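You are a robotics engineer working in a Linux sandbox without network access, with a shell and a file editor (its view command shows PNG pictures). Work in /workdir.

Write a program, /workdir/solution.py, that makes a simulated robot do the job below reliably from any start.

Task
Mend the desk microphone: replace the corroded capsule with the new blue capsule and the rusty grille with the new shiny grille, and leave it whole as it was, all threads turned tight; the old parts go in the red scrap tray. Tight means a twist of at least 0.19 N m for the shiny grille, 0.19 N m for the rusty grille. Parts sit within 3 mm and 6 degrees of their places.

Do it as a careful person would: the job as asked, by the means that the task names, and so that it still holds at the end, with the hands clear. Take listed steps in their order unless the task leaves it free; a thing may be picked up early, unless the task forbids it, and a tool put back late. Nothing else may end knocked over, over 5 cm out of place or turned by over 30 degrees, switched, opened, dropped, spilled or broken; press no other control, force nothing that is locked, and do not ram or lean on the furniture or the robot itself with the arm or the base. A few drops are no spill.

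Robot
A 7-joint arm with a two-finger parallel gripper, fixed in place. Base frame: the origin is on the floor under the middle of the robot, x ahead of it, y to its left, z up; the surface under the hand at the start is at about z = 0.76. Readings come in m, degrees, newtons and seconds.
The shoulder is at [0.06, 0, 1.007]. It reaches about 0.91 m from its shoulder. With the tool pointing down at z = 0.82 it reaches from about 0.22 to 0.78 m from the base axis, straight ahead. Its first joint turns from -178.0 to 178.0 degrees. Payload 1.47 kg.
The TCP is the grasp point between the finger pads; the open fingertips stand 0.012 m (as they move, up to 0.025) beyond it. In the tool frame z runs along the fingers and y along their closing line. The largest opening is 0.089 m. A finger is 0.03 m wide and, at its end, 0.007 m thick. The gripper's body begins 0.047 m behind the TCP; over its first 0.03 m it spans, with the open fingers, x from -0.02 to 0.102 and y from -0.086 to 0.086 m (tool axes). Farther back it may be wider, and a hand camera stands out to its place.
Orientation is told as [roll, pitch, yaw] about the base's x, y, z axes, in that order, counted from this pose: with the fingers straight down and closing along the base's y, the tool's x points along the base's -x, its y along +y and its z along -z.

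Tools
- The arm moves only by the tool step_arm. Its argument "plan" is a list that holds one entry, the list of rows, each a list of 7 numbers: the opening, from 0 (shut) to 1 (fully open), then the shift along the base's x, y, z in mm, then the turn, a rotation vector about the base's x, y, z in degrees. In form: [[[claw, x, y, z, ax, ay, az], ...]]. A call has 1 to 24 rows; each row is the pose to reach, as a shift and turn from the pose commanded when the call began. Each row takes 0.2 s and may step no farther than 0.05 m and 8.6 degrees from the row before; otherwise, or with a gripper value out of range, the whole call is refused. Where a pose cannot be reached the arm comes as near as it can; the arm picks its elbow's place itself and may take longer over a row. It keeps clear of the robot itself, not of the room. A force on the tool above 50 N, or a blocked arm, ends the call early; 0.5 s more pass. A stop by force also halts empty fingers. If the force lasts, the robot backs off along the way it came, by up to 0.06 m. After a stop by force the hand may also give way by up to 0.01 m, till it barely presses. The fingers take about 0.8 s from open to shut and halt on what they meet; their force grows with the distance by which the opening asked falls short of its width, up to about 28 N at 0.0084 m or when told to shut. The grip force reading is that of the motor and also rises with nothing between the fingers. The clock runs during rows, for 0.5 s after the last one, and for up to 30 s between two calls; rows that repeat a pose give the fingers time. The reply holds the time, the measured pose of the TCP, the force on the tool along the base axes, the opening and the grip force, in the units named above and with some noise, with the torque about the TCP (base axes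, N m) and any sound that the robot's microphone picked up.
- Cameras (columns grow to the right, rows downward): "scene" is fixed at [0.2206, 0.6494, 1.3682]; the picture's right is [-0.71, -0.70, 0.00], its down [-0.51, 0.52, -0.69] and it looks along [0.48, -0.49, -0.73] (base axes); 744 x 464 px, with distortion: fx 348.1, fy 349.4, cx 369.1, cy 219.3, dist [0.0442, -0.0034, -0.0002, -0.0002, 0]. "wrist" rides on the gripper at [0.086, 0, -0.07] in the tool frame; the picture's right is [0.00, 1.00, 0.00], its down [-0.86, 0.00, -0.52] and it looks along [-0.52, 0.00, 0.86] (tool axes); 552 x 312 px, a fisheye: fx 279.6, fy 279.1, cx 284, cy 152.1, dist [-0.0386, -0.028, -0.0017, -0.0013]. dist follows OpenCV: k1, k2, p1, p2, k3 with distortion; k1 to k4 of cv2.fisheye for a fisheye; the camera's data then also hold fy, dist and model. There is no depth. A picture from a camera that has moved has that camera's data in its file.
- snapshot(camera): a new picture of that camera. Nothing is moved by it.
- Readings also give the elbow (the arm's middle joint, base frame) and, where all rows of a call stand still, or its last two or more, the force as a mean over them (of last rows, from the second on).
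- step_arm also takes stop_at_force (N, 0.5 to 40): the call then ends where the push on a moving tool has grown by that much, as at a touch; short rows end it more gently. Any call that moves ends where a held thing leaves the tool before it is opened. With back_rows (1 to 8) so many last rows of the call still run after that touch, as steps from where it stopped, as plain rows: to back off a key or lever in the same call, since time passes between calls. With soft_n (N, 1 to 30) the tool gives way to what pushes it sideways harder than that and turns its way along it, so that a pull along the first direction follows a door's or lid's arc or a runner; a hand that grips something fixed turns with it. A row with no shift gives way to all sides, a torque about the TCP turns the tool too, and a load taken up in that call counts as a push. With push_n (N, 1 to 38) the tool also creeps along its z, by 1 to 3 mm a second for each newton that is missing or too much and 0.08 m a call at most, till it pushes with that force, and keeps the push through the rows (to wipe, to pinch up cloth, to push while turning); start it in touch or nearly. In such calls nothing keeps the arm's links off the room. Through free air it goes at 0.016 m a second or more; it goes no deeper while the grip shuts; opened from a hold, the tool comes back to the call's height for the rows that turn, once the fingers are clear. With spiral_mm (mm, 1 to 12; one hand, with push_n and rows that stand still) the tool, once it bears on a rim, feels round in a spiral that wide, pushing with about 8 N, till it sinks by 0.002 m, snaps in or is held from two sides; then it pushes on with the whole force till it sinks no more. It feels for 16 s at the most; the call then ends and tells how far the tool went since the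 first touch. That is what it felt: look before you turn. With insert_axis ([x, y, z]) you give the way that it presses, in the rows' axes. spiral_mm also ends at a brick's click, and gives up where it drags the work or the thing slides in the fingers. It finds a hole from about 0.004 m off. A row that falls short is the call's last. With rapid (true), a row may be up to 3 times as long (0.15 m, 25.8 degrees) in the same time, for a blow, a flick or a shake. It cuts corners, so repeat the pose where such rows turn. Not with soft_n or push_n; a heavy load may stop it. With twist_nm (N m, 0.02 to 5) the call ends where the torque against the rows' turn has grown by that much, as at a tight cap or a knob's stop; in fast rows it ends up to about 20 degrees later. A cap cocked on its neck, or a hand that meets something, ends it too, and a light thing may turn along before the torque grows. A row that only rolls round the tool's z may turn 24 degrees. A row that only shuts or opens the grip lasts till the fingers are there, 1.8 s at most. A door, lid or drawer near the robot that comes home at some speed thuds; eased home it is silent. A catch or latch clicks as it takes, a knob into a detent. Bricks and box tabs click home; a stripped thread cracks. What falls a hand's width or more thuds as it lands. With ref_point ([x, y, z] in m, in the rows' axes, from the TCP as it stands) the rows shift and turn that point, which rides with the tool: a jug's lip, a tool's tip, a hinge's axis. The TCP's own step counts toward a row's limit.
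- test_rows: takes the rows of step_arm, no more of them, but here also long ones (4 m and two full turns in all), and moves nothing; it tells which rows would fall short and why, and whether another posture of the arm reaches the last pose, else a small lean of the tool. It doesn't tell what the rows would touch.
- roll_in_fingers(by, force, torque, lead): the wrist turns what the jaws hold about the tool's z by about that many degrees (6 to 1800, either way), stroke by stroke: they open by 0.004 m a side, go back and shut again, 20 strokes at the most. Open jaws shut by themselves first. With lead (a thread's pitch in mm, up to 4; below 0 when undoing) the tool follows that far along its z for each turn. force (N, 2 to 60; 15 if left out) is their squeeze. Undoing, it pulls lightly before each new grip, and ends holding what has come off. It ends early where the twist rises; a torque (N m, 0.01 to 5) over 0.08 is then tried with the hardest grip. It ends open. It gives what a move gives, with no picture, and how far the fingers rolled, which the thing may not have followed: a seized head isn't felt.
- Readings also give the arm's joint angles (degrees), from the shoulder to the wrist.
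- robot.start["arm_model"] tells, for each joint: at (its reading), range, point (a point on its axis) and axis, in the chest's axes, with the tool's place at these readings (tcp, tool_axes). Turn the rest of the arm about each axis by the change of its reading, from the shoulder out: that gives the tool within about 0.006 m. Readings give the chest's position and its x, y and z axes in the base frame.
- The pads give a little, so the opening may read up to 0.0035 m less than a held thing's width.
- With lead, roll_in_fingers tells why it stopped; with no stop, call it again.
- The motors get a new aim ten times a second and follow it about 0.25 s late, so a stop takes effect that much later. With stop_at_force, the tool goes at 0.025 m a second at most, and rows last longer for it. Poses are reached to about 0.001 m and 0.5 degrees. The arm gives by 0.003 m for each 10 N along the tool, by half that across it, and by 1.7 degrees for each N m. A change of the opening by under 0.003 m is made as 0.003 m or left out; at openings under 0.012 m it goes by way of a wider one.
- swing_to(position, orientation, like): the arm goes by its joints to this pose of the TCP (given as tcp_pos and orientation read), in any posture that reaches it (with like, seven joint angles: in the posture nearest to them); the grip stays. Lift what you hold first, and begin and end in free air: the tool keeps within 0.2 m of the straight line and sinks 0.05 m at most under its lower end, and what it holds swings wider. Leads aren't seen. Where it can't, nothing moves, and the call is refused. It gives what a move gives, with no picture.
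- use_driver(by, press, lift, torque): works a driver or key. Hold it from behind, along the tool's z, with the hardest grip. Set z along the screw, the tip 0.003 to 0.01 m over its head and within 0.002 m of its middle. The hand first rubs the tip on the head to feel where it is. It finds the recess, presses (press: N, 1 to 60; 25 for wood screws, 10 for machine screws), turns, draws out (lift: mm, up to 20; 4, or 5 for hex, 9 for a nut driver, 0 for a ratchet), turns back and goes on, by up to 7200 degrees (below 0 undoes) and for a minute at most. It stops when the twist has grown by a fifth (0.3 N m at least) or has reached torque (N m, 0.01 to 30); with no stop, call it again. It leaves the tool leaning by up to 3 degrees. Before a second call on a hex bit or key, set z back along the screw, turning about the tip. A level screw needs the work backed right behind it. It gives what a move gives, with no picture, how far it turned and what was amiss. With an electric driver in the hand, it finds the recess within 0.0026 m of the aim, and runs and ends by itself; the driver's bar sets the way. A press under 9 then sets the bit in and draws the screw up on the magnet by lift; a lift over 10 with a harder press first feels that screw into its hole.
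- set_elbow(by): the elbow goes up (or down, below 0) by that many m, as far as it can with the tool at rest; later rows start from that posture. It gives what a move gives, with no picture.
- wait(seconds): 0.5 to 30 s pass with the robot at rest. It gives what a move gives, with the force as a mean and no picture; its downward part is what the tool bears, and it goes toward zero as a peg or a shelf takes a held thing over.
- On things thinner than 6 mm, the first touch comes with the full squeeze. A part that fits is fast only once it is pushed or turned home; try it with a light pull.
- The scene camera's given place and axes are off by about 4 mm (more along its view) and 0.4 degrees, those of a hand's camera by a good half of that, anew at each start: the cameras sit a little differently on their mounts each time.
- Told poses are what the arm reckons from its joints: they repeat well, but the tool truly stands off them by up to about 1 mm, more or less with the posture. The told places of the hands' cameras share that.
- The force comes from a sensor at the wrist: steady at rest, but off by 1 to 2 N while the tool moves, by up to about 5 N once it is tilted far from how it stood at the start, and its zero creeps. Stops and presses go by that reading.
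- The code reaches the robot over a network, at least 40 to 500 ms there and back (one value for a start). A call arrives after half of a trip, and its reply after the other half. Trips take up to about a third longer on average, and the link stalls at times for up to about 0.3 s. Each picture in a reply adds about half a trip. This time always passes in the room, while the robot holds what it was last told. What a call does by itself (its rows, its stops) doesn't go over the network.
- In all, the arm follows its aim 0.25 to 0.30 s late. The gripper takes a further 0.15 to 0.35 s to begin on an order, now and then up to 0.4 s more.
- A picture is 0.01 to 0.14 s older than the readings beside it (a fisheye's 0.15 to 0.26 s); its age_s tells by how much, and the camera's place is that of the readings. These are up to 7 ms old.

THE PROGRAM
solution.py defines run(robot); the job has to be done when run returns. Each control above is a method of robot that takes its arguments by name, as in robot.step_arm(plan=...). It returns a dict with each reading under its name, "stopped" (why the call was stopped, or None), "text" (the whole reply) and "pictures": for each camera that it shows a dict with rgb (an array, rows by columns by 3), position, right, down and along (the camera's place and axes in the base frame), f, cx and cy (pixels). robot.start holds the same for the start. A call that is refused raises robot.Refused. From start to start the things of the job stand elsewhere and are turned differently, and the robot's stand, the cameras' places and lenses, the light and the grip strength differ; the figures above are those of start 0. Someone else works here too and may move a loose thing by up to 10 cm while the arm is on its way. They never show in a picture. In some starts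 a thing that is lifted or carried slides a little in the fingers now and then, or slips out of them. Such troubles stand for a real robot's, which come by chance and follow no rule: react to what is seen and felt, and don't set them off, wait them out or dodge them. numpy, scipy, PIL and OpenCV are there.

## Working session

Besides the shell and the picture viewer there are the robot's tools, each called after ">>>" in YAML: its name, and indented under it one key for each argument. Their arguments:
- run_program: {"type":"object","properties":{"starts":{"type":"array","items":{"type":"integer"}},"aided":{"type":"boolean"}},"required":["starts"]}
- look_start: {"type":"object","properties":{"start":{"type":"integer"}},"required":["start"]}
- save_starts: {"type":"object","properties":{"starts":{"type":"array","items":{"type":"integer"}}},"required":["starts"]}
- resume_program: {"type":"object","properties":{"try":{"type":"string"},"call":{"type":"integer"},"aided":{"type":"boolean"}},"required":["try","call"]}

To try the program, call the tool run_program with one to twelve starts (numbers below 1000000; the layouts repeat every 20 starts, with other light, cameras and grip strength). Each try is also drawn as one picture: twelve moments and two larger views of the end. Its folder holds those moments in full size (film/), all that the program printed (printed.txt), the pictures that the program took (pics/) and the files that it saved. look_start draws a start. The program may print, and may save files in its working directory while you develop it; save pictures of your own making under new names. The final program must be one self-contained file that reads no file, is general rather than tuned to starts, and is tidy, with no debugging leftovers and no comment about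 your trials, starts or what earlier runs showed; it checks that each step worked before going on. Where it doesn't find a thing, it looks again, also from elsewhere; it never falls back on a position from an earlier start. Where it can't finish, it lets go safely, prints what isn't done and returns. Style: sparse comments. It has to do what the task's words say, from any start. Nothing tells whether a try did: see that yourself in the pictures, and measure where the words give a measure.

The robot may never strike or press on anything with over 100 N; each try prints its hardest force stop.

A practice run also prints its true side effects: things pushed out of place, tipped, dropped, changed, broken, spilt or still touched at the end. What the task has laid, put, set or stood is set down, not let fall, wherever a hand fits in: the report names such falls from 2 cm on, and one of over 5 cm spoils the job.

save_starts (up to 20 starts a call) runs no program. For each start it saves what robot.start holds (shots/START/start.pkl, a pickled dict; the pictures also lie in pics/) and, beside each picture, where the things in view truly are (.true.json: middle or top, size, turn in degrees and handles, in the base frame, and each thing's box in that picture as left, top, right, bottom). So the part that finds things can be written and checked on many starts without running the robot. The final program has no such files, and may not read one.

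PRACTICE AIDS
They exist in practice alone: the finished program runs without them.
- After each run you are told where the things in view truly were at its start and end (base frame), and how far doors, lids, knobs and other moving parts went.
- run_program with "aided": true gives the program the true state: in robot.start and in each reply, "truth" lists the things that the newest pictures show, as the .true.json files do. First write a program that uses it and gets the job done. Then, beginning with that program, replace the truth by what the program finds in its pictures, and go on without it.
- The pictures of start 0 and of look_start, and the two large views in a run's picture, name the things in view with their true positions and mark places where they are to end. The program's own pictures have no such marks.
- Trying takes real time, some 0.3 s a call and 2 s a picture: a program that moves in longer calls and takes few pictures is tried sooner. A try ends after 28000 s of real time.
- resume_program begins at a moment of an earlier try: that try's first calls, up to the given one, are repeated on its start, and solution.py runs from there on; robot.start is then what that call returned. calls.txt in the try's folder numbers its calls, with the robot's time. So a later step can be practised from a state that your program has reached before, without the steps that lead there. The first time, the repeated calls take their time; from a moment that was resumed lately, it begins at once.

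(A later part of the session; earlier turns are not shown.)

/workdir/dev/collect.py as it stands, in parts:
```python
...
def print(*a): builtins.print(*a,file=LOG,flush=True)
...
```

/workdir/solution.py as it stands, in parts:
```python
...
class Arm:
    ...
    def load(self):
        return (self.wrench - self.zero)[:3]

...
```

View /workdir/runs/023_start20103/film.png

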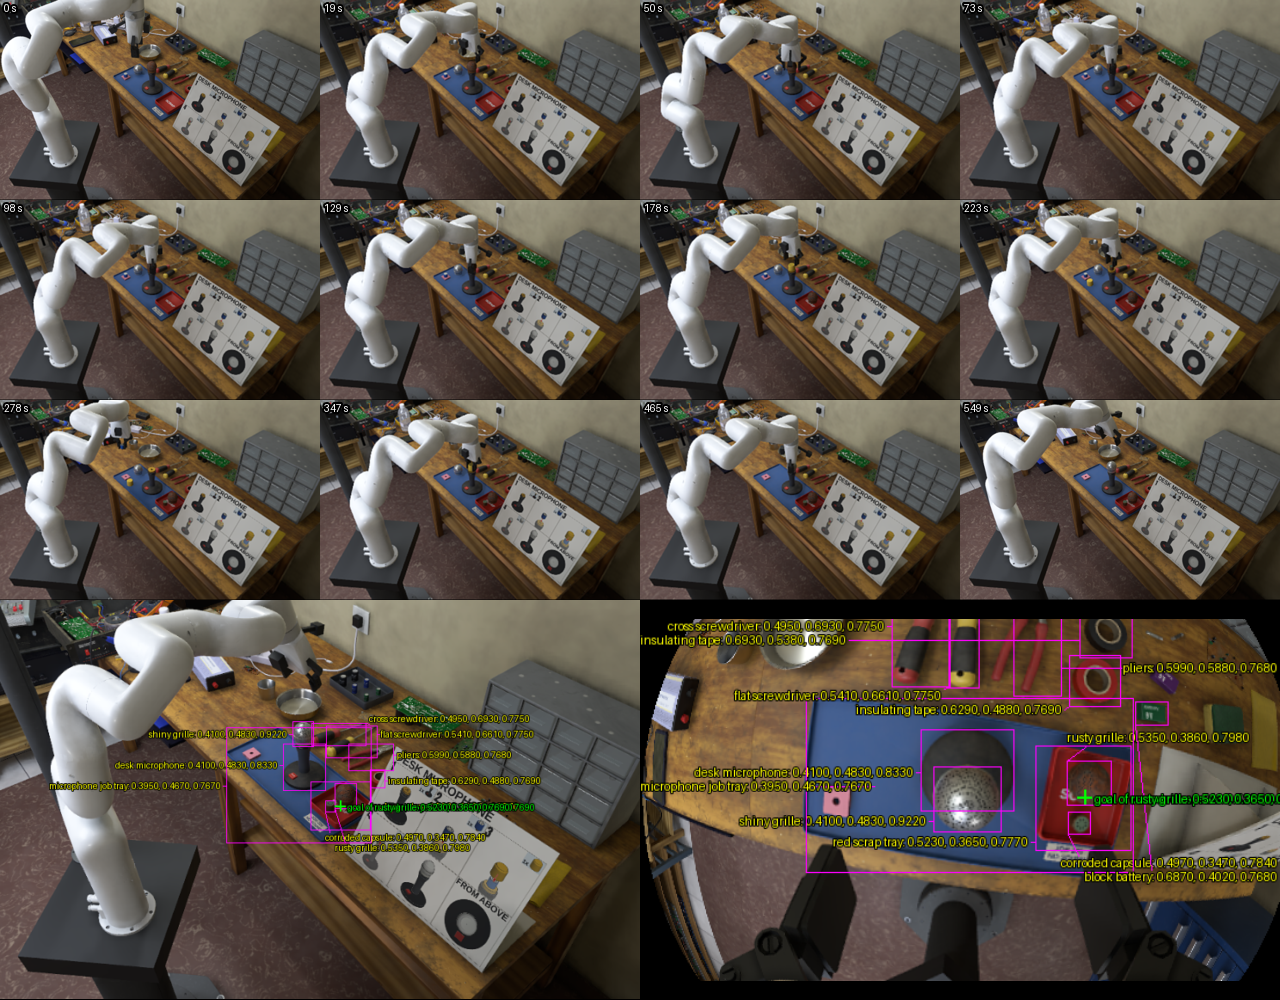

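```bash
cd /workdir && ls runs/023_start20103 runs/023_start20103/film; ls runs/023_start20103/pics | wc -l; ls runs/023_start20103/pics | head -80 | tr '\n' ' '; echo; tail -32 runs/023_start20103/calls.txt | cut -c1-220; for d in runs/023_*; do echo "$d: $(cat $d/printed.txt | tr '\n' '|')"; done
```

```text
runs/023_start20103:
calls.txt
film
film.png
pics
printed.txt
solution.py

runs/023_start20103/film:
00_0s.png
01_19s.png
02_50s.png
03_73s.png
04_98s.png
05_129s.png
06_178s.png
07_223s.png
08_278s.png
09_347s.png
10_465s.png
11_549s.png
70
000_scene.json 000_scene.png 000_wrist.json 000_wrist.png 001_scene.json 001_scene.png 002_wrist.json 002_wrist.png 007_wrist.json 007_wrist.png 009_wrist.json 009_wrist.png 013_wrist.json 013_wrist.png 016_wrist.json 016_wrist.png 018_wrist.json 018_wrist.png 027_wrist.json 027_wrist.png 096_wrist.json 096_wrist.png 098_wrist.json 098_wrist.png 105_wrist.json 105_wrist.png 108_wrist.json 108_wrist.png 124_wrist.json 124_wrist.png 129_wrist.json 129_wrist.png 137_wrist.json 137_wrist.png 140_wrist.json 140_wrist.png 155_wrist.json 155_wrist.png 157_wrist.json 157_wrist.png 164_wrist.json 164_wrist.png 167_wrist.json 167_wrist.png 169_wrist.json 169_wrist.png 173_wrist.json 173_wrist.png 184_wrist.json 184_wrist.png 211_wrist.json 211_wrist.png 213_wrist.json 213_wrist.png 216_wrist.json 216_wrist.png 226_wrist.json 226_wrist.png 244_wrist.json 244_wrist.png 246_wrist.json 246_wrist.png 249_wrist.json 249_wrist.png 259_wrist.json 259_wrist.png 334_wrist.json 334_wrist.png 336_wrist.json 336_wrist.png 
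260 509.2 s step_arm
261 510.4 s step_arm
262 511.6 s step_arm
263 512.9 s step_arm
264 514.1 s step_arm
265 515.3 s step_arm
266 516.5 s step_arm
267 517.7 s step_arm
268 519.0 s step_arm
269 520.2 s step_arm
270 521.5 s step_arm
271 522.7 s step_arm
272 523.9 s step_arm
273 525.1 s step_arm
274 526.4 s step_arm
275 527.6 s step_arm
276 528.8 s step_arm
277 530.0 s step_arm
278 531.2 s step_arm
279 532.5 s step_arm
280 533.7 s step_arm
281 534.9 s step_arm
282 536.1 s step_arm
283 537.7 s step_arm
284 539.4 s step_arm
285 541.6 s step_arm
286 544.8 s step_arm
287 546.0 s step_arm
288 547.8 s step_arm
289 547.9 s snapshot
290 549.4 s step_arm
291 549.4 s snapshot
runs/023_start20103: The microphone is mended.|
runs/023_start21112: The microphone is mended.|
runs/023_start22116: The microphone is mended.|
runs/023_start23114: The microphone is mended.|
runs/023_start24110: The microphone is mended.|
runs/023_start25111: The microphone is mended.|
runs/023_start26113: The microphone is mended.|
runs/023_start27115: The microphone is mended.|
runs/023_start28117: The microphone is mended.|
runs/023_start29118: The microphone is mended.|
runs/023_start30119: The microphone is mended.|
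runs/023_start31100: The microphone is mended.|
```

```bash
cd /workdir && cat > dev/sheet023.py <<'EOF'
import glob, json, numpy as np, cv2
tiles=[]
for d in sorted(glob.glob('runs/023_*')):
    fs=sorted(glob.glob(d+'/pics/*_wrist.png'))
    js=[json.load(open(f[:-4]+'.json')) for f in fs]
    last=js[-2]
    def key(j):
        j=j.get('camera',j) if isinstance(j.get('camera'),dict) else j
        return np.array(j['position']), np.array(j['along'])
    p0,a0=key(last)
    ov=[f for f,j in zip(fs,js) if np.linalg.norm(key(j)[0]-p0)<0.01 and np.linalg.norm(key(j)[1]-a0)<0.03]
    print(d,[f.split('/')[-1][:3] for f in ov])
    nums=[int(f.split('/')[-1][:3]) for f in ov]
    keep=[f for f,n,m in zip(ov,nums,nums[1:]+[9999]) if m-n>22]
    row=[]
    for f in keep[-3:]:
        im=cv2.imread(f)[55:235,120:470]
        row.append(cv2.resize(im,(315,162),interpolation=cv2.INTER_AREA))
    row=np.hstack(row); cv2.putText(row,d[-5:],(3,14),0,0.5,(0,255,255),1)
    tiles.append(row)
cv2.imwrite('dev/sheetA.png',np.vstack(tiles[:6])); cv2.imwrite('dev/sheetB.png',np.vstack(tiles[6:]))
EOF
python dev/sheet023.py; cmp solution.py runs/023_start20103/solution.py && echo same
```

```text
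runs/023_start20103 ['007', '169', '213', '246', '334', '336']
runs/023_start21112 ['005', '159', '199', '235', '320', '322']
runs/023_start22116 ['161', '207', '241', '334', '336']
runs/023_start23114 ['005', '159', '208', '241', '331', '333']
runs/023_start24110 ['007', '164', '210', '244', '328', '330']
runs/023_start25111 ['005', '157', '197', '249', '336', '338']
runs/023_start26113 ['005', '173', '210', '243', '328', '331']
runs/023_start27115 ['163', '210', '241', '329', '332']
runs/023_start28117 ['157', '195', '227', '313', '315']
runs/023_start29118 ['005', '159', '197', '230', '322', '324']
runs/023_start30119 ['005', '163', '197', '231', '319', '321']
runs/023_start31100 ['005', '159', '201', '239', '324', '326']
same
```

View /workdir/dev/sheetA.png

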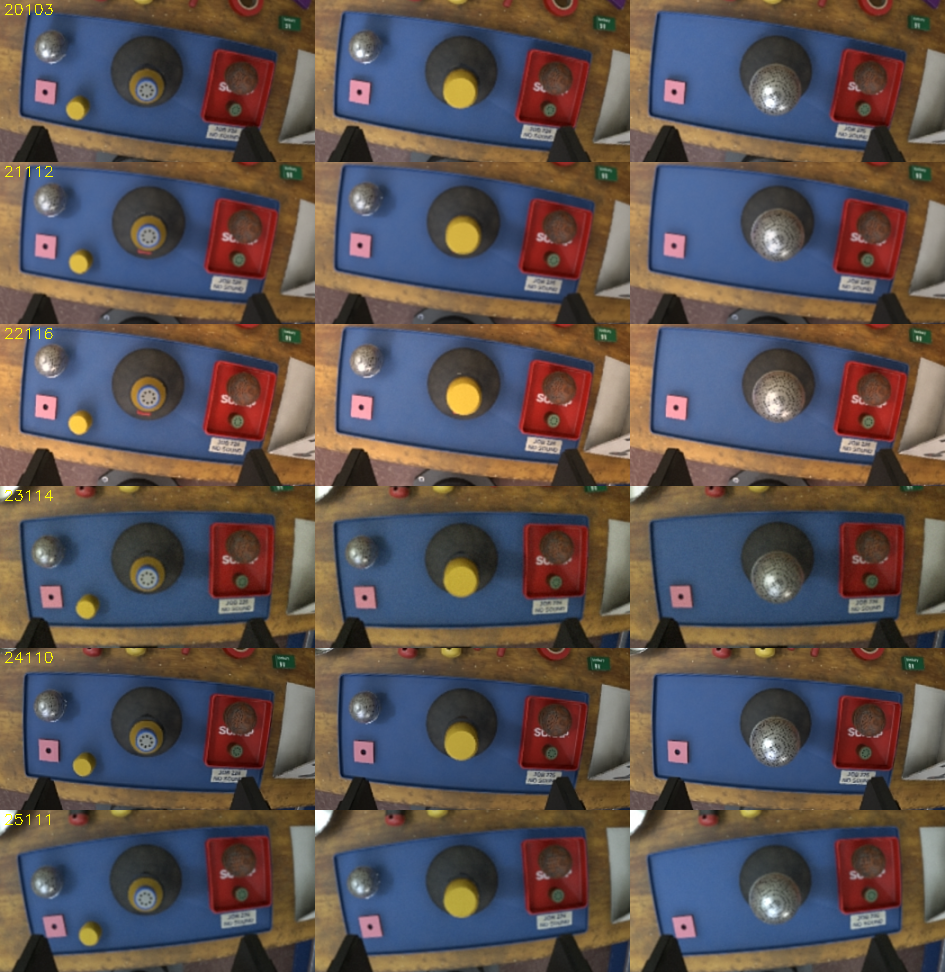

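View /workdir/dev/sheetB.png

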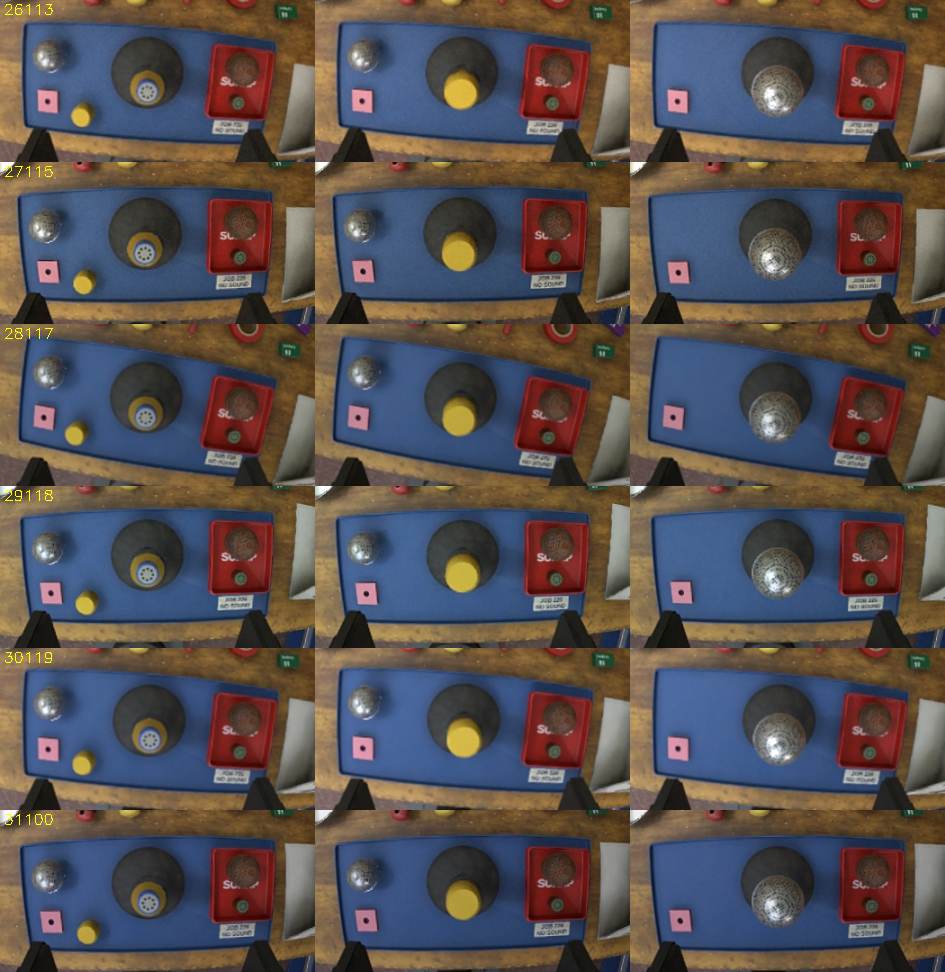

